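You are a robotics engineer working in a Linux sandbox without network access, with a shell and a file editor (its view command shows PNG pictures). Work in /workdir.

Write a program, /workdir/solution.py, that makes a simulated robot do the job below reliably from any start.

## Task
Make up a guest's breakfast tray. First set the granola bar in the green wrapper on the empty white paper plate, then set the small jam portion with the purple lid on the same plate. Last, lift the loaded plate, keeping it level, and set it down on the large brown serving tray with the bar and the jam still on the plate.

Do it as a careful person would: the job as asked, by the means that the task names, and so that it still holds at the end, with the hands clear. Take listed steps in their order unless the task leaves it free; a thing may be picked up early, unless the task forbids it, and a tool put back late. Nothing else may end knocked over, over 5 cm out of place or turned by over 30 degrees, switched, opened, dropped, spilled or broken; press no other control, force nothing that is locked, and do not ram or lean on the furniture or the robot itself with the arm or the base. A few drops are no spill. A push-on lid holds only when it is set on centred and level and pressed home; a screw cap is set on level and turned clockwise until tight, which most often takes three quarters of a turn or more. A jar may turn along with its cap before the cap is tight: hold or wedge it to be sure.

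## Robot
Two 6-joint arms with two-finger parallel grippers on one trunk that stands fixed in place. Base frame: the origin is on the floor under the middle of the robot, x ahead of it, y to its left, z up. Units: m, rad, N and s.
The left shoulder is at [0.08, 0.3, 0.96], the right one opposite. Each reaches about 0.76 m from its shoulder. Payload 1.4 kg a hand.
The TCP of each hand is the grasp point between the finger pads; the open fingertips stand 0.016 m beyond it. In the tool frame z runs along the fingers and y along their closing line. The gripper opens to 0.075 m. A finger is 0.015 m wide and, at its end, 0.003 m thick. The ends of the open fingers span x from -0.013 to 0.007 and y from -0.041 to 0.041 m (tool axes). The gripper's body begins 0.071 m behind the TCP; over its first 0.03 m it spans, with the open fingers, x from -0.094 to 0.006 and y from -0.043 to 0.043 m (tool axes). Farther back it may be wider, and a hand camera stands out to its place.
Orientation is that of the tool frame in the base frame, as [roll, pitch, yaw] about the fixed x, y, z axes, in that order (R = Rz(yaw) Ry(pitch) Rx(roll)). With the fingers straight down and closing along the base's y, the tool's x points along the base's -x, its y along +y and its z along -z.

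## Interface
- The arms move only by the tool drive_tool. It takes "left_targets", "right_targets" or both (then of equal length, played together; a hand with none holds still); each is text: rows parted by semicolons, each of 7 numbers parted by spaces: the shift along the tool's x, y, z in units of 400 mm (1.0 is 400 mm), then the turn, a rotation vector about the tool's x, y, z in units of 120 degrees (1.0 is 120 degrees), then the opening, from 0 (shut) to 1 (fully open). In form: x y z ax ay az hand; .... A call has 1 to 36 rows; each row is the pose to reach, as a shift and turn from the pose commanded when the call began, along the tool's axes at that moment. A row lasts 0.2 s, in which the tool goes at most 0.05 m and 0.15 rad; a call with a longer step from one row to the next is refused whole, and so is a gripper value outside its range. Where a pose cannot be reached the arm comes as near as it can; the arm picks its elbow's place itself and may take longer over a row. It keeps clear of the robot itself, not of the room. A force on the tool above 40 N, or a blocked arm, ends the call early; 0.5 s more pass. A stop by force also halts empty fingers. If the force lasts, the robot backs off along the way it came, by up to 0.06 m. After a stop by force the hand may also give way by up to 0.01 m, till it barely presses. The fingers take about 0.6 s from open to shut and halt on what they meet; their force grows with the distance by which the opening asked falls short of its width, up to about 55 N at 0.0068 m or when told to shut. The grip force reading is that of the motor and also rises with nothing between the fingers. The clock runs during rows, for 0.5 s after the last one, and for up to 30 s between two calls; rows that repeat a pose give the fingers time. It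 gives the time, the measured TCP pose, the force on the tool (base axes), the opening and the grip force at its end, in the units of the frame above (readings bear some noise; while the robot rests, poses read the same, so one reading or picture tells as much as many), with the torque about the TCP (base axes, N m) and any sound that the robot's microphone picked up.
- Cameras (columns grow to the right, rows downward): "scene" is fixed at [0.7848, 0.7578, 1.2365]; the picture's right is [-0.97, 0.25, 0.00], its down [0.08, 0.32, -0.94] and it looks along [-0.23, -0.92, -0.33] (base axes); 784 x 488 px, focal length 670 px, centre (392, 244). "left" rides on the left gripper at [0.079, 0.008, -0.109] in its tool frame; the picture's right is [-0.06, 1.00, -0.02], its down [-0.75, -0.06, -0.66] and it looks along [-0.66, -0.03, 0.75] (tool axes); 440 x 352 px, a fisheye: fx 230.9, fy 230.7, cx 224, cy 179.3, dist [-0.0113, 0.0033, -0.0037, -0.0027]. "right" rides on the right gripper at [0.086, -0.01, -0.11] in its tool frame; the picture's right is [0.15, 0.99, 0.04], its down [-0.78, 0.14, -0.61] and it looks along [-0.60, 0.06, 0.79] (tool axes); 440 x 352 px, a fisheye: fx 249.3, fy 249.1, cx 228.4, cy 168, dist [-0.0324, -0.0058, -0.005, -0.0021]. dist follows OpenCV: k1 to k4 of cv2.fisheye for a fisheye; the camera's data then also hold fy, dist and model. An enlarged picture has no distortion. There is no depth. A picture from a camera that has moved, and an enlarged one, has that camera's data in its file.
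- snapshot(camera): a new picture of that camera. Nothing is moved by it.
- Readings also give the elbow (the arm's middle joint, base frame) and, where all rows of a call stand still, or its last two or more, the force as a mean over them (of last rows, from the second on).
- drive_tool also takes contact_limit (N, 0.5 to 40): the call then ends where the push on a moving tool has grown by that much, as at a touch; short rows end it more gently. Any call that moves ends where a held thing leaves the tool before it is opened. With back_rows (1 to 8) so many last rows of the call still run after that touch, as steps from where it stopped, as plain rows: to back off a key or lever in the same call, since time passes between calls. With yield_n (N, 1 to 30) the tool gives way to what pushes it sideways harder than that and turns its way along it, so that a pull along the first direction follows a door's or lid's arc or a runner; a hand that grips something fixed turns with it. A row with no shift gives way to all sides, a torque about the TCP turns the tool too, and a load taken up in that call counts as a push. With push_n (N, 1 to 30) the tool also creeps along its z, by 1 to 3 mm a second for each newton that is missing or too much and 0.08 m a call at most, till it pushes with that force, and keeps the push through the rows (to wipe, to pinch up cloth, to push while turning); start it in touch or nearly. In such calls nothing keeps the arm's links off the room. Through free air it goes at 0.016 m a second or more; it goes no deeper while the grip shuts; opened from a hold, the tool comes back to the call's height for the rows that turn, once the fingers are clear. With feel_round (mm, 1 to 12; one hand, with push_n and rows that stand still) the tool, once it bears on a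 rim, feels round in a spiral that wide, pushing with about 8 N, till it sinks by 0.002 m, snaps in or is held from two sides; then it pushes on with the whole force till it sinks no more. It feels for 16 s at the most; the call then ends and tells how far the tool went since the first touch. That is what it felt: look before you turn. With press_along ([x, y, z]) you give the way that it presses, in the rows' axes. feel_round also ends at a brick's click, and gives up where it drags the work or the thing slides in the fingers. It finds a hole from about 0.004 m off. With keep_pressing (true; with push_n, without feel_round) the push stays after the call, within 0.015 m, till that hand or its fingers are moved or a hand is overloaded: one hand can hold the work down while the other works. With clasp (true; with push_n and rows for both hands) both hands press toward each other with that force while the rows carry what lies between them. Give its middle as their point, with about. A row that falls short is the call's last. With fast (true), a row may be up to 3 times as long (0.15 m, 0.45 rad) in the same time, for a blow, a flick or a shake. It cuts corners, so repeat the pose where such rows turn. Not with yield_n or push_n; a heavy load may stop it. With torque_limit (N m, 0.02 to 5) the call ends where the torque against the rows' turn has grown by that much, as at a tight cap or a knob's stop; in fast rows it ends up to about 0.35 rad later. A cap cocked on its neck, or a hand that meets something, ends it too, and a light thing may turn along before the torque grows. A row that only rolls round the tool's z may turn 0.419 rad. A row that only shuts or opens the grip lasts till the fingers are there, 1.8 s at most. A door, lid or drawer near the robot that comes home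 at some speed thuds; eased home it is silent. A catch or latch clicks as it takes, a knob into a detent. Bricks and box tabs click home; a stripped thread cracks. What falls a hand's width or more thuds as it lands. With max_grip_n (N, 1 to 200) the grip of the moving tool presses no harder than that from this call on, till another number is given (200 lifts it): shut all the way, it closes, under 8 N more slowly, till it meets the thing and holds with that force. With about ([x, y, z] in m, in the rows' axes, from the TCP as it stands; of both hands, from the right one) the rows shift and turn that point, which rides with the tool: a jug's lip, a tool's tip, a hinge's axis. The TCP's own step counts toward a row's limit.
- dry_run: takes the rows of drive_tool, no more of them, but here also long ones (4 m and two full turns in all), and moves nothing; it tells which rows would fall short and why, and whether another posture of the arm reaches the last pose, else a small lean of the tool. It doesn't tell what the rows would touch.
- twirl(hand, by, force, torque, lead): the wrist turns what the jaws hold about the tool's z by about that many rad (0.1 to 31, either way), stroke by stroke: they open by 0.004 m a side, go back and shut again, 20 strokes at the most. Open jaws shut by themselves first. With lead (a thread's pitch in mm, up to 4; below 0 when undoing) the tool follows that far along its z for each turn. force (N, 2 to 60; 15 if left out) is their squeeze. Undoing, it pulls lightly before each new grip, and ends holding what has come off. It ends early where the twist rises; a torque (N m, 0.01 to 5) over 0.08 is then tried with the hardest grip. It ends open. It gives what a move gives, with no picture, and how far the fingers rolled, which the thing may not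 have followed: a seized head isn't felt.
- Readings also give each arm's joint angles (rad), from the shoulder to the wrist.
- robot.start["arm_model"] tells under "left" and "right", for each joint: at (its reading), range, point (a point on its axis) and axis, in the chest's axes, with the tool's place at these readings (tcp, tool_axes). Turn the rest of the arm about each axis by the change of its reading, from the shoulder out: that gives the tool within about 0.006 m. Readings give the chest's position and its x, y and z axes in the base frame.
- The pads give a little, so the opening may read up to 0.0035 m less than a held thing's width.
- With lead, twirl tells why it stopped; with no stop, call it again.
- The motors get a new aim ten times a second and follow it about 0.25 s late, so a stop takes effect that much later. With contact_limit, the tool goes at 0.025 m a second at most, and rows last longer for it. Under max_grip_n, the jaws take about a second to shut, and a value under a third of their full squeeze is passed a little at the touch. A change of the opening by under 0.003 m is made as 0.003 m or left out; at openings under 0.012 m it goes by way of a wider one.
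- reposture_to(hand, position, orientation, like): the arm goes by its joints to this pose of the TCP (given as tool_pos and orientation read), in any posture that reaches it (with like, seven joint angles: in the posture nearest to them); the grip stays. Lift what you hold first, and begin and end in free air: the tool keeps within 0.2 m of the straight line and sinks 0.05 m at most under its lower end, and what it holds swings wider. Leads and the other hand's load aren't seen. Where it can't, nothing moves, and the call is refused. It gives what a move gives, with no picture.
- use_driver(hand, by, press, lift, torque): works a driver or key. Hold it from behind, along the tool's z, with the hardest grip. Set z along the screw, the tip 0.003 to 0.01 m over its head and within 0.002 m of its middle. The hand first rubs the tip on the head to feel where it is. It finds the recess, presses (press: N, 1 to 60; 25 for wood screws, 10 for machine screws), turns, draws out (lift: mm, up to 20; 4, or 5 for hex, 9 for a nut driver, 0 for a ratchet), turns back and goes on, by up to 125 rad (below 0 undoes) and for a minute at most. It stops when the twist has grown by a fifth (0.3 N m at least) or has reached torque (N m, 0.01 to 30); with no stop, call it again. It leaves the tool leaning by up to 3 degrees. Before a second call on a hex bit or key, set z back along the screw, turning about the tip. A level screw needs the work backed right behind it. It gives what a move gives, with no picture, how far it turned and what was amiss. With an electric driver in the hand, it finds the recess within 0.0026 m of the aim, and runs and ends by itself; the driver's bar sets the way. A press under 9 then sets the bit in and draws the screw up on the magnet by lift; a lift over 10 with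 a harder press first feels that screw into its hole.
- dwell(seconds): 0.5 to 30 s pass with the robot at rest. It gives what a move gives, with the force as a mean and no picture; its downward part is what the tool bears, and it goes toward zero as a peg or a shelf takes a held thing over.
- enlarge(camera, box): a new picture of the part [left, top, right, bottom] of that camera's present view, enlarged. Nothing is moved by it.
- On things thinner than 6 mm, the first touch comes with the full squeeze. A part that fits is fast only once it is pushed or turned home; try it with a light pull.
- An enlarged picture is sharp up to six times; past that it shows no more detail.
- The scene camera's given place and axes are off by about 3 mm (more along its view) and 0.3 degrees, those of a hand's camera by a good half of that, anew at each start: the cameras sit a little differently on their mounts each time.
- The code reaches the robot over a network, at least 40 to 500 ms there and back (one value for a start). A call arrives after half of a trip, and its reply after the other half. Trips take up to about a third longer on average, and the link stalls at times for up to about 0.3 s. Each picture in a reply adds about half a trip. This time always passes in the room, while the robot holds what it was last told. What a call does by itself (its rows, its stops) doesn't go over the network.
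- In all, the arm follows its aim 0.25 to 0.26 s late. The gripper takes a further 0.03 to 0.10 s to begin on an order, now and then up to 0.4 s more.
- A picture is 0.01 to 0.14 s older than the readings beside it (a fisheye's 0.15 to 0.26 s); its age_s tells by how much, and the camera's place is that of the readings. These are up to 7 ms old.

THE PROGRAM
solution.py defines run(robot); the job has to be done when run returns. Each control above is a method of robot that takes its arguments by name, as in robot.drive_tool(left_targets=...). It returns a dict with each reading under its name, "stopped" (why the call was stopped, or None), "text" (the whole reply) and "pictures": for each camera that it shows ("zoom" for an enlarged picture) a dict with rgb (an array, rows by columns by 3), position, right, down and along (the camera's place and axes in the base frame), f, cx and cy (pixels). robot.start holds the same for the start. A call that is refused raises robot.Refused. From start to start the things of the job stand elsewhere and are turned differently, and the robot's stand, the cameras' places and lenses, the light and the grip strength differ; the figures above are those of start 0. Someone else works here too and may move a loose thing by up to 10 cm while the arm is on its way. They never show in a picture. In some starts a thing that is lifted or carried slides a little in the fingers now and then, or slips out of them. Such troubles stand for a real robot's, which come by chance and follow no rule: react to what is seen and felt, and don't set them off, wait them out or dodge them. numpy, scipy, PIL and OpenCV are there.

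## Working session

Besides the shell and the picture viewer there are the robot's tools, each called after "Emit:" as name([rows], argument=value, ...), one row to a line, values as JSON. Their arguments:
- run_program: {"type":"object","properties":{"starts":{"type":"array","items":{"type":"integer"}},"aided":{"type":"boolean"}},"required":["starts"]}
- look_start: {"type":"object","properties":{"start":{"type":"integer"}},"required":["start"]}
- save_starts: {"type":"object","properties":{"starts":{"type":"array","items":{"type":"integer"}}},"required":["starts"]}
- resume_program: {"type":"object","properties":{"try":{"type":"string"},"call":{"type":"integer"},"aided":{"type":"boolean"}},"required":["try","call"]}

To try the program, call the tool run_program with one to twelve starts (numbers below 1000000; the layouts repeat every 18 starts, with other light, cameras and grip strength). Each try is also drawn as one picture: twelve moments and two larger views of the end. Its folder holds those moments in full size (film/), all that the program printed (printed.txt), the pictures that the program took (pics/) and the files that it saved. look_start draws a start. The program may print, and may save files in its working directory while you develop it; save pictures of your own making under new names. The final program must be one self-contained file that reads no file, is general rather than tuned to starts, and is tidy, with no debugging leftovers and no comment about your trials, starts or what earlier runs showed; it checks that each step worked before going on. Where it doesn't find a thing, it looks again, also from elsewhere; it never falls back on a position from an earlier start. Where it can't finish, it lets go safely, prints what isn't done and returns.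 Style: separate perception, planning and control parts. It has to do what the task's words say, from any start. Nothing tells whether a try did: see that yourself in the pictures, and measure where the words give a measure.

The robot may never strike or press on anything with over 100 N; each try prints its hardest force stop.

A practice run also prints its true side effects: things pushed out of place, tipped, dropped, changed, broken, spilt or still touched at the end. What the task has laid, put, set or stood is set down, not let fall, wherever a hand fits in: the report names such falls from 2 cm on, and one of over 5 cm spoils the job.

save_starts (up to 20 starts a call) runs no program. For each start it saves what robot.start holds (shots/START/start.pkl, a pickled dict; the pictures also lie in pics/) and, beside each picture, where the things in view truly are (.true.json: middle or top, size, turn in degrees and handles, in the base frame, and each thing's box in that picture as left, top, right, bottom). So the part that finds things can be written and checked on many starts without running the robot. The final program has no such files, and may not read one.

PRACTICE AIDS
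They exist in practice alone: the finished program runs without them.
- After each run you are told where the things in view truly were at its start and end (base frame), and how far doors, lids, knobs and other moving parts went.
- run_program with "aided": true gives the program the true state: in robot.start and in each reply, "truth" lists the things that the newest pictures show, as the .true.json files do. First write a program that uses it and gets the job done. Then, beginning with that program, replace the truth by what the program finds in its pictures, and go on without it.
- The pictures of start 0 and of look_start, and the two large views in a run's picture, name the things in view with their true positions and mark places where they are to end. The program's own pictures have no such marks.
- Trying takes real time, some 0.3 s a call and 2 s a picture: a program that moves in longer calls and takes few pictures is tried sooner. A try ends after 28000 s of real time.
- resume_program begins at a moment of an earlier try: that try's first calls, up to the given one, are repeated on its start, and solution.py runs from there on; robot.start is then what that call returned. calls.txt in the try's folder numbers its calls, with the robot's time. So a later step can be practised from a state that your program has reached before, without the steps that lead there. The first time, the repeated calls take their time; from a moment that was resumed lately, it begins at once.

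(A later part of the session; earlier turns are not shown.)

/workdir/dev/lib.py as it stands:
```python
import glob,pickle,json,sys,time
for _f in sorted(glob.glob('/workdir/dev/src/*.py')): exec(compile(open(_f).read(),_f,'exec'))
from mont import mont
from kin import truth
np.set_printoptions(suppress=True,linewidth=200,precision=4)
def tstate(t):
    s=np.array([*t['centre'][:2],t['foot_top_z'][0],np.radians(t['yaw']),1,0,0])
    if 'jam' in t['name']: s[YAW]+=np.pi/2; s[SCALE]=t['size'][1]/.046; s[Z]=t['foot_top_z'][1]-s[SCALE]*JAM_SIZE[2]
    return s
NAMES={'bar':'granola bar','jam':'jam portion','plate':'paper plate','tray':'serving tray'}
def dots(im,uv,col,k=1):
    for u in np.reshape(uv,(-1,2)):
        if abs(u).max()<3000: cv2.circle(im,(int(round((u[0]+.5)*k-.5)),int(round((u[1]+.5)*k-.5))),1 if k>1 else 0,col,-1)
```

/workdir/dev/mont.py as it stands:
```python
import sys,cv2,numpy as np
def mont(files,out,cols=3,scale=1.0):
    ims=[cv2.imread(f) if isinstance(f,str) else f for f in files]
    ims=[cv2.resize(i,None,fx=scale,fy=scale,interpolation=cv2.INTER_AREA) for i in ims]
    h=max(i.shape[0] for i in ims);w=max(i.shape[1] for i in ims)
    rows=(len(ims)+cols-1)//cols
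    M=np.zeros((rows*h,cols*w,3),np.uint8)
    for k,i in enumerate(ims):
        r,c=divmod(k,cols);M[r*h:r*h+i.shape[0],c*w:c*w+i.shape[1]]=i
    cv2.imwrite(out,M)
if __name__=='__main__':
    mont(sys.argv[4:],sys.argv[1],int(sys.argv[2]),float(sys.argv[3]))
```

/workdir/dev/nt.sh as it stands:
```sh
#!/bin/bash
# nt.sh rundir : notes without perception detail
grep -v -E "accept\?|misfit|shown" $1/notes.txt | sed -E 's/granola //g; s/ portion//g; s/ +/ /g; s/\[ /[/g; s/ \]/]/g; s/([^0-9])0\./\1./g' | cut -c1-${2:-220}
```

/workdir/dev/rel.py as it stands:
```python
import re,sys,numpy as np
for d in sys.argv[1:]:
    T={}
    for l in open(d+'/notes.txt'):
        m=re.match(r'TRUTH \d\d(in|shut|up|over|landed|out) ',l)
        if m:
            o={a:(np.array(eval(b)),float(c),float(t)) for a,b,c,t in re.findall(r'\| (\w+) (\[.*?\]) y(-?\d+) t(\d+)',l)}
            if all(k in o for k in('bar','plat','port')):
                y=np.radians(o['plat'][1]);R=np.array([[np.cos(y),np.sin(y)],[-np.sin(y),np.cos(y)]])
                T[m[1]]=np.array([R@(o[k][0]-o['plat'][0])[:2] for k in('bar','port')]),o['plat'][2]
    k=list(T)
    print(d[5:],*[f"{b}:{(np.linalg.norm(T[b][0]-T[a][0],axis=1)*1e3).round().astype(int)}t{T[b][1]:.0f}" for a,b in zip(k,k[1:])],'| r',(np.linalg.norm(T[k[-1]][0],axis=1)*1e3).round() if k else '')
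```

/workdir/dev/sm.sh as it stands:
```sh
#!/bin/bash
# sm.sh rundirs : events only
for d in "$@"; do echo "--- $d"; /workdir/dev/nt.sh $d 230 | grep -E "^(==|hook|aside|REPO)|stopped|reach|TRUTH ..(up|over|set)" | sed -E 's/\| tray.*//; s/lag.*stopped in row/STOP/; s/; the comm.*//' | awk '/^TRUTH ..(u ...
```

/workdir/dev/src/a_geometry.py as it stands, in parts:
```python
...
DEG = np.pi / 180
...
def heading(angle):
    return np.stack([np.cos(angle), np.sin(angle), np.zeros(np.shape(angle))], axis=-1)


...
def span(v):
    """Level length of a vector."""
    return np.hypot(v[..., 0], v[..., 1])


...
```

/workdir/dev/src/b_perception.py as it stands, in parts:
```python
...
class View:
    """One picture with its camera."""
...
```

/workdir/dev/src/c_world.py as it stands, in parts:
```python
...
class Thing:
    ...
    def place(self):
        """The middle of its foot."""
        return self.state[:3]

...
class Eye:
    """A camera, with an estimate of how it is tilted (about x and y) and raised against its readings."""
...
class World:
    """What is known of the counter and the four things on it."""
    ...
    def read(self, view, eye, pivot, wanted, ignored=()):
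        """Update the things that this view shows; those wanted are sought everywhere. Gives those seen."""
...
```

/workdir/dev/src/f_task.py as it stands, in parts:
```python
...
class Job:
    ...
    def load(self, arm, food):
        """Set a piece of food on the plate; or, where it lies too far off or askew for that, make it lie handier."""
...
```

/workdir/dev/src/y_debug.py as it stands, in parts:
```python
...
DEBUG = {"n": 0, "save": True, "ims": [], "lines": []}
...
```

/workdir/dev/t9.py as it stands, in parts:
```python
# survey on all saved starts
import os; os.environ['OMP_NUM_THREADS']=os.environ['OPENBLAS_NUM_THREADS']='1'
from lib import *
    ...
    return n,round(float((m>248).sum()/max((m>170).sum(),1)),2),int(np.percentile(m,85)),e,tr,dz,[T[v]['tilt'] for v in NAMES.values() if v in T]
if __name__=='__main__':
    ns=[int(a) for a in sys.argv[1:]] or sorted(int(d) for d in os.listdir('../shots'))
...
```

Emit:
run_program(starts=[62,96,86,24,75,73], aided=true)

```text
start 62: the program ran to its end; ended at 197 s after 135 calls; force stops 0; side effects: none; picture: runs/028_start62/film.png
truly, at the start (base frame, m): granola bar middle [0.515, 0.358, 0.875], turned -109.0 degrees; paper plate middle [0.578, 0.138, 0.876], turned -171.0 degrees; jam portion middle [0.585, 0.383, 0.875], turned -1.0 degrees; serving tray middle [0.727, -0.167, 0.876], turned -174.0 degrees; upper cutlery drawer middle [0.67, -0.387, 0.658], slid to 0.0837 (shut 0.0, open 0.42); plastic fork middle [0.709, -0.239, 0.627], turned -83.0 degrees; plastic fork middle [0.735, -0.237, 0.627], turned -83.0 degrees; plastic fork tray middle [0.735, -0.236, 0.633], turned -84.0 degrees; plastic fork middle [0.727, -0.399, 0.627], turned -83.0 degrees
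truly, at the end (base frame, m): granola bar middle [0.723, -0.191, 0.889], turned 143.0 degrees; paper plate middle [0.734, -0.17, 0.884], turned 179.0 degrees; jam portion middle [0.754, -0.145, 0.888], turned -153.0 degrees; serving tray middle [0.727, -0.167, 0.876], turned -174.0 degrees; plastic cup middle [0.794, 0.512, 0.911], turned 37.0 degrees
truly, parts that move: upper cutlery drawer slides from 0 (shut) to 420 (open) mm: 83.7 at the start, 83.7 to 83.7 on the way, 83.7 at the end; crockery cupboard door turns from 0 (shut) to 100 (open) degrees: 0 at the start, 0 to 0 on the way, 0 at the end
Done: the plate stands on the tray with the granola bar and the jam on it.

start 96: the program ran to its end; ended at 149 s after 120 calls; force stops 0; side effects: none; picture: runs/028_start96/film.png
truly, at the start (base frame, m): granola bar middle [0.543, 0.289, 0.869], turned 173.0 degrees; paper plate middle [0.553, 0.086, 0.87], turned -5.0 degrees; jam portion middle [0.664, 0.33, 0.868], turned -116.0 degrees; serving tray middle [0.68, -0.353, 0.87], turned 14.0 degrees; upper cutlery drawer middle [0.713, -0.412, 0.651], slid to 0.0 (shut 0.0, open 0.42)
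truly, at the end (base frame, m): granola bar middle [0.674, -0.359, 0.883], turned 135.0 degrees; paper plate middle [0.69, -0.35, 0.878], turned -28.0 degrees; jam portion middle [0.723, -0.323, 0.882], turned -150.0 degrees; serving tray middle [0.68, -0.353, 0.87], turned 14.0 degrees
truly, parts that move: upper cutlery drawer slides from 0 (shut) to 420 (open) mm: 0 at the start, 0 to 0 on the way, 0 at the end; crockery cupboard door turns from 0 (shut) to 100 (open) degrees: 0 at the start, 0 to 0 on the way, 0 at the end
Done: the plate stands on the tray with the granola bar and the jam on it.

start 86: the program ran to its end; ended at 161 s after 128 calls; force stops 0; side effects: none; picture: runs/028_start86/film.png
truly, at the start (base frame, m): granola bar middle [0.6, 0.286, 0.876], turned -178.0 degrees; paper plate middle [0.583, -0.004, 0.876], turned -106.0 degrees; jam portion middle [0.568, 0.206, 0.874], turned -121.0 degrees; serving tray middle [0.725, -0.353, 0.877], turned -104.0 degrees; upper cutlery drawer middle [0.671, -0.489, 0.658], slid to 0.0 (shut 0.0, open 0.42); crockery cupboard door middle [0.545, 0.243, 0.483], turned to 0.0 degrees (shut 0.0, open 100.0)
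truly, at the end (base frame, m): granola bar middle [0.748, -0.324, 0.889], turned 134.0 degrees; paper plate middle [0.726, -0.343, 0.884], turned -125.0 degrees; jam portion middle [0.696, -0.353, 0.888], turned -126.0 degrees; serving tray middle [0.725, -0.353, 0.877], turned -104.0 degrees; plastic cup middle [0.833, 0.486, 0.915], turned 37.0 degrees
truly, parts that move: upper cutlery drawer slides from 0 (shut) to 420 (open) mm: 0 at the start, 0 to 0 on the way, 0 at the end; crockery cupboard door turns from 0 (shut) to 100 (open) degrees: 0 at the start, 0 to 0 on the way, 0 at the end
Done: the plate stands on the tray with the granola bar and the jam on it.

start 24: the program ran to its end; ended at 158 s after 125 calls; force stops 0; side effects: none; picture: runs/028_start24/film.png
truly, at the start (base frame, m): granola bar middle [0.543, 0.289, 0.869], turned 173.0 degrees; paper plate middle [0.553, 0.086, 0.87], turned -5.0 degrees; jam portion middle [0.664, 0.33, 0.868], turned -116.0 degrees; serving tray middle [0.68, -0.353, 0.87], turned 14.0 degrees; upper cutlery drawer middle [0.713, -0.412, 0.651], slid to 0.0 (shut 0.0, open 0.42)
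truly, at the end (base frame, m): granola bar middle [0.669, -0.363, 0.883], turned 137.0 degrees; paper plate middle [0.687, -0.347, 0.878], turned -22.0 degrees; jam portion middle [0.716, -0.328, 0.882], turned -149.0 degrees; serving tray middle [0.68, -0.353, 0.87], turned 14.0 degrees
truly, parts that move: upper cutlery drawer slides from 0 (shut) to 420 (open) mm: 0 at the start, 0 to 0 on the way, 0 at the end; crockery cupboard door turns from 0 (shut) to 100 (open) degrees: 0 at the start, 0 to 0 on the way, 0 at the end
Done: the plate stands on the tray with the granola bar and the jam on it.

start 75: the program ran to its end; ended at 199 s after 133 calls; force stops 0; side effects: none; picture: runs/028_start75/film.png
truly, at the start (base frame, m): granola bar middle [0.631, 0.41, 0.877], turned 173.0 degrees; paper plate middle [0.595, 0.055, 0.878], turned 12.0 degrees; jam portion middle [0.621, 0.313, 0.877], turned -135.0 degrees; serving tray middle [0.638, -0.36, 0.878], turned 94.0 degrees; upper cutlery drawer middle [0.72, -0.456, 0.659], slid to 0.0 (shut 0.0, open 0.42)
truly, at the end (base frame, m): granola bar middle [0.62, -0.387, 0.891], turned 139.0 degrees; paper plate middle [0.645, -0.365, 0.886], turned -7.0 degrees; jam portion middle [0.657, -0.342, 0.89], turned -139.0 degrees; serving tray middle [0.638, -0.36, 0.878], turned 94.0 degrees
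truly, parts that move: upper cutlery drawer slides from 0 (shut) to 420 (open) mm: 0 at the start, 0 to 0 on the way, 0 at the end; crockery cupboard door turns from 0 (shut) to 100 (open) degrees: 16.4 at the start, 16.4 to 16.4 on the way, 16.4 at the end
Done: the plate stands on the tray with the granola bar and the jam on it.

start 73: the program ran to its end; ended at 176 s after 120 calls; force stops 0; side effects: none; picture: runs/028_start73/film.png
truly, at the start (base frame, m): granola bar middle [0.531, 0.408, 0.871], turned -58.0 degrees; paper plate middle [0.603, 0.091, 0.872], turned 1.0 degrees; jam portion middle [0.61, 0.313, 0.87], turned 151.0 degrees; serving tray middle [0.745, -0.249, 0.872], turned -97.0 degrees
truly, at the end (base frame, m): granola bar middle [0.758, -0.227, 0.885], turned -40.0 degrees; paper plate middle [0.743, -0.246, 0.88], turned -11.0 degrees; jam portion middle [0.717, -0.271, 0.884], turned 66.0 degrees; serving tray middle [0.745, -0.249, 0.872], turned -97.0 degrees
truly, parts that move: crockery cupboard door turns from 0 (shut) to 100 (open) degrees: 0 at the start, 0 to 0 on the way, 0 at the end; upper cutlery drawer slides from 0 (shut) to 420 (open) mm: 0 at the start, 0 to 0 on the way, 0 at the end
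Done: the plate stands on the tray with the granola bar and the jam on it.
```

```bash
cd /workdir; python3 dev/rel.py runs/028*; grep -h EMPTY runs/028*/notes.txt | cut -c7- | tr '\n' ';'; echo; dev/sm.sh runs/028* | sed -E 's/TRUTH.*//; s/[0-9]+up plat.*//' | tr '\n' ' ' | sed 's/--- /\n/g'; echo; cat > dev/t10.py <<'EOF'
# plate detector benchmark on saved hand looks
import os; os.environ['OMP_NUM_THREADS']=os.environ['OPENBLAS_NUM_THREADS']='1'
from lib import *
from multiprocessing import Pool
DEBUG['save']=False; cv2.setNumThreads(1)
def restore(D):
    w=World(.96);b=D['before'];w.counter=b['counter']
    for t in (w.plate,w.tray,*w.food):
        s,t.scale_doubt=b['things'][t.name];t.state=None if s is None else s.copy()
    e=Eye(b['eye'][0],[1,1,1]);e.error,e.doubt=b['eye'][1].copy(),b['eye'][2].copy()
    v=View(D['pic']);v.hidden=D['hidden']
    return w,e,v
def cases(dirs):
    for d in dirs:
        k=0
        for f in sorted(glob.glob(d+'/look*.pkl')):
            D=pickle.load(open(f,'rb'))
            if D['held'] or not D['pic'].get('model'): continue
            k+=1
            if k<17: yield f
def one(f):
    D=pickle.load(open(f,'rb'));out=[];wanted='plate' in D['wanted']
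    rng=np.random.default_rng(abs(hash(f[-14:]))%1000 if 0 else int(f[-6:-4]))
    for mode in (0,1):
        w,e,v=restore(D);ref=w.plate.place.copy();DEBUG['lines'].clear()
        if mode: w.plate.state[:3]+=rng.uniform(.05,.1)*heading(rng.uniform(0,7))
        e0=e.error.copy()
        seen=w.read(v,e,D['pivot'],[w.plate] if wanted else [],w.food)
        t=DEBUG['lines'][0].split()
        out.append((round(float(t[2]),2),round(float(t[4]),2),int(1e3*span(w.plate.place-ref)) if seen else None))
        if not mode: im=DEBUG['ims'][-1];cv2.putText(im,f[8:-4],(130,340),0,.6,(0,255,255),2);de=((e.error-e0)*[1/DEG,1/DEG,1e3]).round(1)
        if not wanted: break
    return f[8:-4],wanted,out,de,im
if __name__=='__main__':
    with Pool(2) as p: res=p.map(one,list(cases(sys.argv[1:])),1)
    bad=[]
    for f,wanted,o,de,im in res:
        a=o[0]
        if (wanted and (a[2] is None or a[1]<.55*a[0] or o[1][2] is None or o[1][2]>a[2]+8)) or (a[2] or 0)>20 or abs(de[2])>12: print(f,wanted,o,de);bad.append(im)
    print(len(res),len(bad))
    if bad: mont(bad[:16],'m1.png',4,.85)
EOF
cd dev; time python3 t10.py ../runs/016_start23 ../runs/028_start{62,96,86,24} ../runs/014_start{0,3} ../runs/015_start15
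```

```text
028_start24 shut:[3 4]t2 up:[0 1]t3 over:[2 1]t4 landed:[1 1]t2 out:[0 0]t0 | r [24. 35.]
028_start62 shut:[2 3]t1 up:[0 1]t1 over:[2 1]t5 landed:[1 1]t3 out:[1 0]t0 | r [24. 32.]
028_start73 shut:[1 1]t1 up:[1 1]t2 over:[1 0]t1 landed:[1 1]t2 out:[1 1]t0 | r [24. 36.]
028_start75 shut:[1 4]t4 up:[1 1]t4 over:[1 2]t3 landed:[1 1]t2 out:[0 1]t0 | r [33. 26.]
028_start86 shut:[2 1]t1 up:[0 0]t4 over:[1 1]t1 landed:[1 1]t1 out:[1 1]t0 | r [29. 32.]
028_start96 shut:[6 8]t2 up:[1 1]t4 over:[1 1]t1 landed:[1 2]t2 out:[0 0]t0 | r [18. 43.]
0 44.1;0 43.7;0 30.1;0 29.7;0 14.5;0 14;0 30.7;0 30.3;0 2.5;0 2.2;0 26.4;0 26.6;0 42.9;0 42.7;0 13.2;0 13.2;0.0011 0;0.0011 0;0 8.3;0 8.7;0 43.8;0 43.9;0 29.7;0 30;

runs/028_start24 == bar left; == put bar;  == jam left; == put jam;  == plate right; == put plate;  
runs/028_start62 == bar left; == put bar;  == jam left; == put jam;  == plate right; == put plate;  
runs/028_start73 == bar left; == put bar;  == jam left; == put jam;  == plate right; == put plate;  
runs/028_start75 == bar left; == bar left; == put bar;  == jam left; == put jam;  == plate right; == plate right; == put plate;  
runs/028_start86 == bar left; == put bar;  == jam left; == put jam;  == plate right; == put plate;  
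runs/028_start96 == bar left; == put bar;  == jam left; == put jam;  == plate right; == put plate;  
016_start23/look02 True [(0.92, 0.29, 55), (0.88, 0.44, 53)] [  8.1  -0.3 -33.3]
016_start23/look06 True [(0.68, 0.28, 65), (0.6, 0.14, 92)] [-3.3 -2.1 -0.6]
016_start23/look07 True [(0.95, 0.39, 57), (0.95, 0.4, 59)] [-1.4  0.2  1.4]
016_start23/look09 True [(0.88, 0.37, 3), (0.88, 0.28, None)] [-0.3  0.1  3.2]
016_start23/look11 True [(0.78, 0.41, 1), (0.78, 0.41, 1)] [-0.4  0.6 -0.6]
016_start23/look12 True [(0.88, 0.37, 6), (0.88, 0.4, 1)] [-0.   0.1 -2.4]
016_start23/look13 True [(1.0, 0.45, 12), (1.0, 0.37, 26)] [ 1.  -3.1 -1. ]
016_start23/look15 True [(0.77, 0.22, None), (0.8, 0.25, None)] [0. 0. 0.]
016_start23/look16 True [(0.95, 0.34, 6), (0.95, 0.32, None)] [ 1.3  0.3 -1.4]
016_start23/look17 True [(0.5, 0.2, None), (0.53, 0.21, None)] [0. 0. 0.]
016_start23/look19 True [(0.82, 0.23, None), (0.85, 0.26, None)] [0. 0. 0.]
028_start62/look02 True [(0.92, 0.6, 20), (0.92, 0.61, 20)] [  3.6   3.  -17. ]
028_start62/look06 True [(0.72, 0.5, 24), (0.72, 0.48, 24)] [ 1.8 -2.4 -2.2]
028_start62/look12 True [(0.83, 0.5, 9), (0.83, 0.45, 41)] [ -3.3   2.  -10.5]
028_start86/look02 True [(0.98, 0.49, 11), (0.98, 0.49, 13)] [ 0.8 -0.6 -4.3]
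028_start86/look07 True [(0.95, 0.46, 3), (0.98, 0.4, 16)] [-0.3 -0.2  0.3]
028_start86/look09 True [(0.78, 0.37, 4), (0.6, 0.09, None)] [-0.3 -0.1 -3.7]
028_start86/look10 True [(0.93, 0.5, 3), (0.93, 0.49, 3)] [ 0.  -0.4 -0.3]
028_start86/look11 True [(1.0, 0.5, 13), (1.0, 0.47, 15)] [  0.2   0.7 -13.8]
028_start86/look13 True [(0.85, 0.39, 5), (0.85, 0.39, 6)] [-0.4 -0.6 -4.9]
028_start86/look14 True [(0.7, 0.3, 2), (0.75, 0.18, 348)] [ 0.1 -0.2 -1.6]
014_start0/look04 True [(0.77, 0.5, 22), (0.77, 0.38, 22)] [ 2.3 -0.7 -5.9]
014_start0/look05 True [(0.75, 0.47, 3), (0.35, 0.2, None)] [-0.   0.2  0.8]
014_start0/look10 True [(1.0, 0.53, 6), (1.0, 0.54, 6)] [1.4 2.2 1.6]
014_start0/look12 True [(0.73, 0.33, 4), (0.77, 0.33, 7)] [-0.6  1.  -4.2]
014_start0/look13 True [(0.68, 0.51, 1), (0.67, 0.42, 17)] [-0.2 -1.  -2.7]
014_start3/look02 True [(1.0, 0.52, 9), (1.0, 0.56, 44)] [ 2.1  1.6 18.2]
014_start3/look04 True [(0.73, 0.33, 9), (0.45, 0.13, None)] [-1.5 -2.1  0.1]
014_start3/look09 True [(1.0, 0.5, 11), (1.0, 0.48, 18)] [ 0.4 -0.8 -2. ]
014_start3/look12 True [(0.82, 0.38, 1), (0.93, 0.34, 216)] [-0.3  0.1  0.1]
014_start3/look17 True [(0.9, 0.83, 4), (0.92, 0.63, 22)] [ 0.4 -0.1 -4.6]
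015_start15/look04 True [(0.77, 0.42, 4), (0.48, 0.13, 4)] [-0.1 -0.4 -3. ]
015_start15/look12 True [(0.87, 0.47, 2), (0.87, 0.46, 2)] [ 0.   0.  -0.1]
101 33
real	1m24.213s
user	2m25.762s
sys	0m14.321s
```

```bash
cd /workdir/dev && ls && wc -l src/*.py && cat mk.sh && cat src/a_geometry.py src/b_perception.py
```

```text
build.sh
cam.py
cams.py
chk.py
e1.py
e2.py
e3.py
ed.py
explib.py
kin.py
lib.py
m1.png
m2.png
mk.sh
mont.py
nt.sh
o1.txt
o2.txt
p1.py
p2.py
reach.py
rel.py
sm.sh
src
t1.pkl
t1.py
t10.py
t2.py
t3.py
t4.py
t5.py
t6.py
t7.py
t8.py
t9.py
tab.py
x1.py
x2.py
x3.py
x4.py
x4_base.py
x5.py
x6.py
  139 src/a_geometry.py
  233 src/b_perception.py
  299 src/c_world.py
  277 src/d_planning.py
  131 src/e_control.py
  319 src/f_task.py
   65 src/y_debug.py
 1463 total
#!/bin/bash
# mk.sh extra.py : debug build ; mk.sh final : clean build
cd /workdir/dev
if [ "$1" = final ]; then cat src/[a-f]_*.py | grep -v '#DBG$' > ../solution.py; else cat src/*.py "$@" > ../solution.py; fi
python3 chk.py $([ "$1" = final ] && echo all)
"""Set the granola bar and the jam on the paper plate, then the plate on the serving tray.

The arms' readings are off by several degrees, so every approach is guided by the hand's own
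camera: the outlines of the things in a picture tell where the hand truly is against them.
"""
from contextlib import suppress
from dataclasses import dataclass, replace
from itertools import product

import cv2
import numpy as np
from scipy.optimize import least_squares
from scipy.spatial.transform import Rotation

# ======================================================================================
# Geometry
# ======================================================================================

AHEAD, LEFT, UP = np.eye(3)
FINGERS_DOWN = np.diag([-1.0, 1.0, -1.0])
DEG = np.pi / 180


def turn(vector):
    """Rotation matrix of a rotation vector (or a stack of them)."""
    return Rotation.from_rotvec(vector).as_matrix()


def rotvec(matrix):
    return Rotation.from_matrix(matrix).as_rotvec()


def unit(v):
    return v / (np.linalg.norm(v, axis=-1, keepdims=True) + 1e-12)


def heading(angle):
    return np.stack([np.cos(angle), np.sin(angle), np.zeros(np.shape(angle))], axis=-1)


def bearing(v):
    return np.arctan2(v[1], v[0])


def span(v):
    """Level length of a vector."""
    return np.hypot(v[..., 0], v[..., 1])


def wrap(angle, period=2 * np.pi):
    return (angle + period / 2) % period - period / 2


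@dataclass
class Pose:
    """A rigid frame: its origin and its axes as columns."""
    p: np.ndarray
    R: np.ndarray

    def __call__(self, points):
        return np.asarray(points) @ self.R.T + self.p

    def __matmul__(self, other):
        return Pose(self(other.p), self.R @ other.R)

    def inverse(self):
        return Pose(-self.R.T @ self.p, self.R.T)

    def shifted(self, by):
        return Pose(self.p + by, self.R)

    def distance(self, other):
        """How far apart two poses are; a turn counts by the arc of a short lever."""
        return max(np.linalg.norm(other.p - self.p), 0.33 * np.linalg.norm(rotvec(self.R.T @ other.R)))

    def toward(self, other, part):
        return Pose(self.p + part * (other.p - self.p),
                    self.R @ turn(part * rotvec(self.R.T @ other.R)))


class Kinematics:
    """Closed-form model of one arm: a swivel, three parallel hinges and a two-joint wrist."""
    JOINTS = [0, 1, 3, 4, 5, 6]

    def __init__(self, start, side):
        model, chest = start["arm_model"][side], np.array(start["chest position"])
        self.rest = np.array(model["at"])[self.JOINTS]
        self.limits = np.array(model["range"])[self.JOINTS]
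        self.points = np.array(model["point"])[self.JOINTS] + chest
        self.axes = unit(np.array(model["axis"])[self.JOINTS])
        self.tool = Pose(np.array(model["tcp"]) + chest, turn(rotvec(np.array(model["tool_axes"]).T)))
        self.base = self.points[0]
        points, axes = self.points, self.axes
        wrist = points[4] + axes[4] * ((points[5] - points[4]) @ axes[4])
        self.wrist = self.tool.inverse()(wrist)
        self.links = np.linalg.norm(np.diff([*points[1:4], wrist], axis=0), axis=1)
        along = self.tool.R[:, 2]
        self.signs = np.sign([axes[0, 2], 1, 1, 1, axes[4] @ np.cross(along, axes[1]), axes[5] @ along])
        self.zero = np.zeros(6)
        self.zero = self.rest - self.solve(self.tool.p, self.tool.R)[0]

    def solve(self, p, R):
        """Joint angles for tool poses (stacks allowed), and the reach that is left to spare."""
        upper, fore, hand = self.links
        wrist = p + R @ self.wrist - self.base
        swivel = np.arctan2(wrist[..., 1], wrist[..., 0])
        local = turn(-swivel[..., None] * UP) @ R
        slope = np.arctan2(local[..., 0, 2], local[..., 2, 2]) % (2 * np.pi)
        out = span(wrist) - hand * np.sin(slope) - span(self.points[1] - self.base)
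        high = wrist[..., 2] - hand * np.cos(slope) - (self.points[1] - self.base)[2]
        reach = np.hypot(out, high)
        elbow = np.arccos(np.clip((reach ** 2 - upper ** 2 - fore ** 2) / (2 * upper * fore), -1, 1))
        shoulder = np.arctan2(out, high) - np.arctan2(fore * np.sin(elbow), upper + fore * np.cos(elbow))
        pin = np.sin(slope)[..., None] * local[..., 2, :] - np.cos(slope)[..., None] * local[..., 0, :]
        angles = np.stack([swivel, shoulder, elbow, slope - shoulder - elbow,
                           np.arcsin(np.clip(local[..., 1, 2], -1, 1)),
                           np.arctan2(pin[..., 1], -pin[..., 0])], axis=-1)
        return self.zero + self.signs * angles, upper + fore - reach

    def slack(self, p, R):
        """About how many metres the poses lie inside what the arm can do (below 0: outside)."""
        angles, spare = self.solve(p, R)
        room = np.minimum(angles - self.limits[:, 0], self.limits[:, 1] - angles).min(axis=-1)
        return np.minimum(spare, 0.15 * room)


# The gripper, in tool axes. A finger's corners are given with y counted from its inner face.
FULL_OPENING = 0.075
FINGERTIP = np.array([[x, y, 0.016] for x in (-0.004, 0.007) for y in (0, 0.003)])
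FINGER = np.array([*FINGERTIP, [0.007, 0, -0.06], [0.007, 0.028, -0.06], [0.007, 0.028, -0.047],
                   [-0.05, 0.028, -0.05], [-0.06, 0, -0.06]])
PALM = np.array(list(product((-0.094, 0.008), (-0.055, 0.055), (-0.05, -0.13))))


def finger_points(corners, width):
    """These corners on both fingers at the given opening, one array a finger."""
    return [(corners + LEFT * width / 2) * [1, side, 1] for side in (1, -1)]


# ======================================================================================
# Perception
# ======================================================================================

PLATE_RADIUS, PLATE_WELL, PLATE_HEIGHT, PLATE_FLOOR = 0.1075, 0.074, 0.017, 0.006
TRAY_SIZE, TRAY_WALL, TRAY_FLOOR = np.array([0.4, 0.3, 0.018]), 0.014, 0.008
BAR_SIZE = np.array([0.109, 0.034, 0.0155])
JAM_SIZE = np.array([0.0505, 0.037, 0.014])
RING = 60
UNSEEN = 0.2            # what a hidden stretch of an edge counts for
REVERSED = 0.7          # and one whose shading is the other way round, as on white against white


def plate_shape():
    """The plate's rim."""
    return np.array([PLATE_RADIUS * heading(k * 2 * np.pi / RING) + PLATE_HEIGHT * UP for k in range(RING)])


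def tray_shape(corner=0.025):
    """The tray's rim, then its foot."""
    ring = []
    for k, signs in enumerate([(1, 1, 2), (-1, 1, 2), (-1, -1, 2), (1, -1, 2)]):
        centre = (TRAY_SIZE / 2 - [corner, corner, 0]) * signs
        ring += [centre + corner * heading(a * DEG) for a in np.linspace(90 * k, 90 * k + 90, 7)]
    ring = np.array(ring + ring[:1])
    way = np.r_[0, np.cumsum(span(np.diff(ring, axis=0)))]
    even = np.linspace(0, way[-1], RING, endpoint=False)
    rim = np.stack([np.interp(even, way, ring[:, k]) for k in range(3)], axis=1)
    return np.concatenate([rim, rim * [*(1 - 2 * TRAY_WALL / TRAY_SIZE[:2]), 0]])


def bar_shape(rounding=0.007):
    ball = unit(np.array([d for d in product((0, 0.45, 1), repeat=3) if max(d) == 1]))
    corner = BAR_SIZE / 2 - rounding + rounding * ball
    return np.concatenate([corner * signs for signs in product((-1, 1), repeat=3)]) + UP * BAR_SIZE / 2


def jam_shape():
    return np.array([JAM_SIZE * [x, y, 1] for x in (-0.5, 0.5) for y in (-0.5, 0.5)])


X, Y, Z, YAW, SCALE, TILT_X, TILT_Y = range(7)


def placed(shape, state):
    """A shape's points in the base frame, for one state or a stack of them."""
    state = np.asarray(state)
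    tilt = np.stack([state[..., TILT_X], state[..., TILT_Y], 0 * state[..., X]], axis=-1)
    axes = turn(tilt) @ turn(state[..., YAW, None] * UP)
    return state[..., None, :3] + state[..., SCALE, None, None] * (shape @ np.swapaxes(axes, -1, -2))


class View:
    """One picture with its camera."""
    BINS = 24

    def __init__(self, picture):
        self.data = picture
        self.rgb = picture["rgb"].astype(np.float32)
        self.size = np.array(self.rgb.shape[1::-1])
        self.camera = Pose(np.array(picture["position"]),
                           np.array([picture[k] for k in ("right", "down", "along")]).T)
        self.focal = np.array([picture["f"], picture.get("fy", picture["f"])])
        self.centre = np.array([picture["cx"], picture["cy"]])
        self.fisheye = picture.get("model") == "fisheye"
        self.hidden = np.ones(self.rgb.shape[:2], np.uint8)
        self.hidden[3:-3, 3:-3] = 0
        if self.fisheye:
            unlit = (cv2.blur(self.rgb.max(axis=2), (5, 5)) < 9).astype(np.uint8)
            self.hidden |= cv2.dilate(unlit, np.ones((13, 13), np.uint8))
        self.edge_maps = {}

    def project(self, points):
        d = (points - self.camera.p) @ self.camera.R
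        off = span(d) + 1e-9
        angle = np.arctan2(off, d[..., 2])
        if self.fisheye:
            radius = angle * np.polyval([*self.data["dist"][::-1], 1], np.minimum(angle, 1.2) ** 2)
        else:
            radius = np.tan(np.minimum(angle, 1.4))
        return self.centre + self.focal * d[..., :2] * (radius / off)[..., None]

    def rays(self, pixels):
        """Unit directions (base frame) through these pixels."""
        flat = (np.asarray(pixels, float) - self.centre) / self.focal
        radius = span(flat) + 1e-9
        if self.fisheye:
            table = np.linspace(0, 1.2, 100)
            angle = np.interp(radius, table * np.polyval([*self.data["dist"][::-1], 1], table ** 2), table)
        else:
            angle = np.arctan(radius)
        sideways = flat * (np.sin(angle) / radius)[..., None]
        return np.concatenate([sideways, np.cos(angle)[..., None]], axis=-1) @ self.camera.R.T

    def index(self, pixels):
        whole = np.clip(np.rint(pixels), 0, self.size - 1).astype(int)
        return whole[..., 1], whole[..., 0]

    def shows(self, pixels):
        return self.hidden[self.index(pixels)] == 0

    def hide(self, points, margin=5):
        """Mark the picture of a convex body as covering what lies behind it."""
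        hull = cv2.convexHull(np.rint(self.project(points)).astype(np.int32))
        cv2.fillConvexPoly(self.hidden, hull, 1)
        cv2.polylines(self.hidden, [hull], True, 1, 2 * margin)

    def brightness(self):
        return np.log(cv2.GaussianBlur(self.rgb.mean(axis=2), (0, 0), 1.0) + 20)

    def edges(self, spread):
        """For each direction, how clearly the picture darkens that way within `spread` pixels."""
        if spread not in self.edge_maps:
            if spread == 0:
                down, across = np.gradient(-self.brightness())
                strength, angle = np.hypot(across, down), np.arctan2(down, across)
                strength = strength ** 2 / (strength ** 2 + 0.008 ** 2)
                maps = [strength * np.maximum(np.cos(angle - k * 2 * np.pi / self.BINS), 0) ** 16
                        for k in range(self.BINS)]
            else:
                disc = cv2.getStructuringElement(cv2.MORPH_ELLIPSE, (2 * spread + 1,) * 2)
                maps = [cv2.GaussianBlur(cv2.dilate(cv2.GaussianBlur(m, (0, 0), 1.2), disc), (0, 0), spread / 2)
                        for m in self.edges(0)]
            self.edge_maps[spread] = np.array(maps, np.float32)
        return self.edge_maps[spread]


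def outward(ring):
    """Outward normals of closed rings of pixels."""
    along = unit(np.roll(ring, -1, axis=-2) - np.roll(ring, 1, axis=-2))
    normals = along[..., ::-1] * [1, -1]
    facing = (normals * (ring - ring.mean(axis=-2, keepdims=True))).sum(axis=(-1, -2), keepdims=True)
    return normals * np.sign(facing)


def silhouette(pixels):
    """The outer edge of one ring of pixels, or of two rings that lie one over the other."""
    upper, lower = pixels[..., :RING, :], pixels[..., RING:, :]
    if not lower.size:
        return upper
    return np.where(((lower - upper) * outward(upper)).sum(axis=-1, keepdims=True) > 0, lower, upper)


def ring_score(view, ring, polarity, spread):
    """The share of a ring that runs along edges: darker outside (polarity 1) or inside (-1)."""
    normals = polarity * outward(ring)
    bins = np.rint(np.arctan2(normals[..., 1], normals[..., 0]) * view.BINS / (2 * np.pi)).astype(int)
    shown = view.shows(ring)
    due, reversed_ = (view.edges(spread)[((bins + k) % view.BINS, *view.index(ring))] for k in (0, view.BINS // 2))
    return np.where(shown, np.maximum(due, REVERSED * (polarity > 0) * reversed_), UNSEEN).mean(axis=-1)


def best_guess(score, unknowns, tries):
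    """The z, taken as about standard normal, with the best score(z, spread): coarse to fine, by sampling."""
    random = np.random.default_rng(0)
    guesses = random.normal(size=(tries, unknowns)) * random.uniform(0.4, 1.3, (tries, 1))
    for spread, keep in ((8, 100), (8, 60), (4, 40), (4, 30), (2, 25), (2, 20), (1, 15), (1, 15), (0, 15), (0, 15)):
        best = guesses[np.argsort(0.002 * (guesses ** 2).sum(axis=1) - score(guesses, spread))[:keep]]
        a, b, c = best[random.integers(keep, size=(3, 700))]
        jitter = (spread + 1) * 10 ** random.uniform(-3, -1.5, (700, 1)) * random.normal(size=a.shape)
        guesses = np.concatenate([best, a + np.maximum(random.uniform(-0.3, 0.8, (700, 1)), 0) * (b - c) + jitter])
    return guesses[0]


class EdgeMatch:
    """Points of a brightness edge that lie near a ring of pixels."""
    NOISE = 1.5

    def __init__(self, view, ring, polarity, reach):
        self.normals = outward(ring)
        steps = np.arange(-reach - 1, reach + 1.01, 0.25)
        tangents = self.normals[:, ::-1] * [-1, 1]
        grid = ring[:, None] + steps[:, None] * self.normals[:, None]
        light = view.brightness()
        profile = np.mean([cv2.remap(light, (grid + k * tangents[:, None]).astype(np.float32), None,
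                                     cv2.INTER_CUBIC) for k in (-2, -1, 0, 1, 2)], axis=0)
        fall = polarity * (profile[:, :-8] - profile[:, 8:]) / 2
        fall = np.maximum(fall, -REVERSED ** 2 * (polarity > 0) * fall)
        peak = fall.argmax(axis=1)
        self.pixels = ring + steps[4:-4][peak, None] * self.normals
        self.used = ((peak > 0) & (peak < fall.shape[1] - 1) & (fall.max(axis=1) > 0.005)
                     & view.shows(self.pixels) & view.shows(ring))

    def errors(self, pixels):
        return ((silhouette(pixels) - self.pixels) * self.normals).sum(axis=1)[self.used]


class PatchMatch:
    """The convex outline of a patch of colour, as its extent in each of many directions."""
    NOISE = 3.0
    WAYS = np.array([heading(a * DEG)[:2] for a in range(0, 360, 10)])

    def __init__(self, view, outline):
        self.outline = outline
        extent = outline @ self.WAYS.T
        self.extent = extent.max(axis=0)
        covered = cv2.dilate(view.hidden, np.ones((5, 5), np.uint8))[view.index(outline)] > 0
        self.used = ~((extent > self.extent - 0.5) & covered[:, None]).any(axis=0)
        self.middle = (outline.min(axis=0) + outline.max(axis=0)) / 2

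    def errors(self, pixels):
        return ((pixels @ self.WAYS.T).max(axis=0) - self.extent)[self.used]


def colour_patches(view, colour, white):
    """Outlines of the green or purple patches in a picture, given the counter's colour in it."""
    rgb = cv2.GaussianBlur(view.rgb, (0, 0), 0.7) / white
    red, green, blue = np.moveaxis(rgb, 2, 0)
    if colour == "green":
        tint = green - np.maximum(red, blue)
        sure = tint > 0.03 + 0.16 * green
    else:
        tint = (0.4 * red + 0.6 * blue) - green
        balanced = (red - green > 0.3 * (blue - green)) & (blue - green > 0.55 * (red - green))
        sure = (tint > 0.03 + 0.09 * green) & balanced
    sure = cv2.morphologyEx((sure & (view.hidden == 0)).astype(np.uint8), cv2.MORPH_CLOSE, np.ones((5, 5), np.uint8))
    count, labels, boxes, _ = cv2.connectedComponentsWithStats(sure)
    patches = []
    for label in 1 + np.argsort(-boxes[1:, 4])[:8]:
        left, top, wide, tall, area = boxes[label]
        if area < 20:
            break
        window = np.s_[max(top - 4, 0):top + tall + 4, max(left - 4, 0):left + wide + 4]
        core = (labels[window] == label).astype(np.uint8)
        cue = tint[window] / (rgb[window].mean(axis=2) + 0.6)
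        level = 0.4 * np.median(cue[core > 0])
        cue = cue * cv2.dilate(core, np.ones((5, 5), np.uint8))
        fine = cv2.resize(cue.astype(np.float32), None, fx=4, fy=4, interpolation=cv2.INTER_LINEAR) > level
        hull = cv2.convexHull(cv2.findNonZero(fine.astype(np.uint8)))[:, 0]
        patches.append(PatchMatch(view, (hull - 1.5) / 4 + [window[1].start, window[0].start]))
    return patches
```

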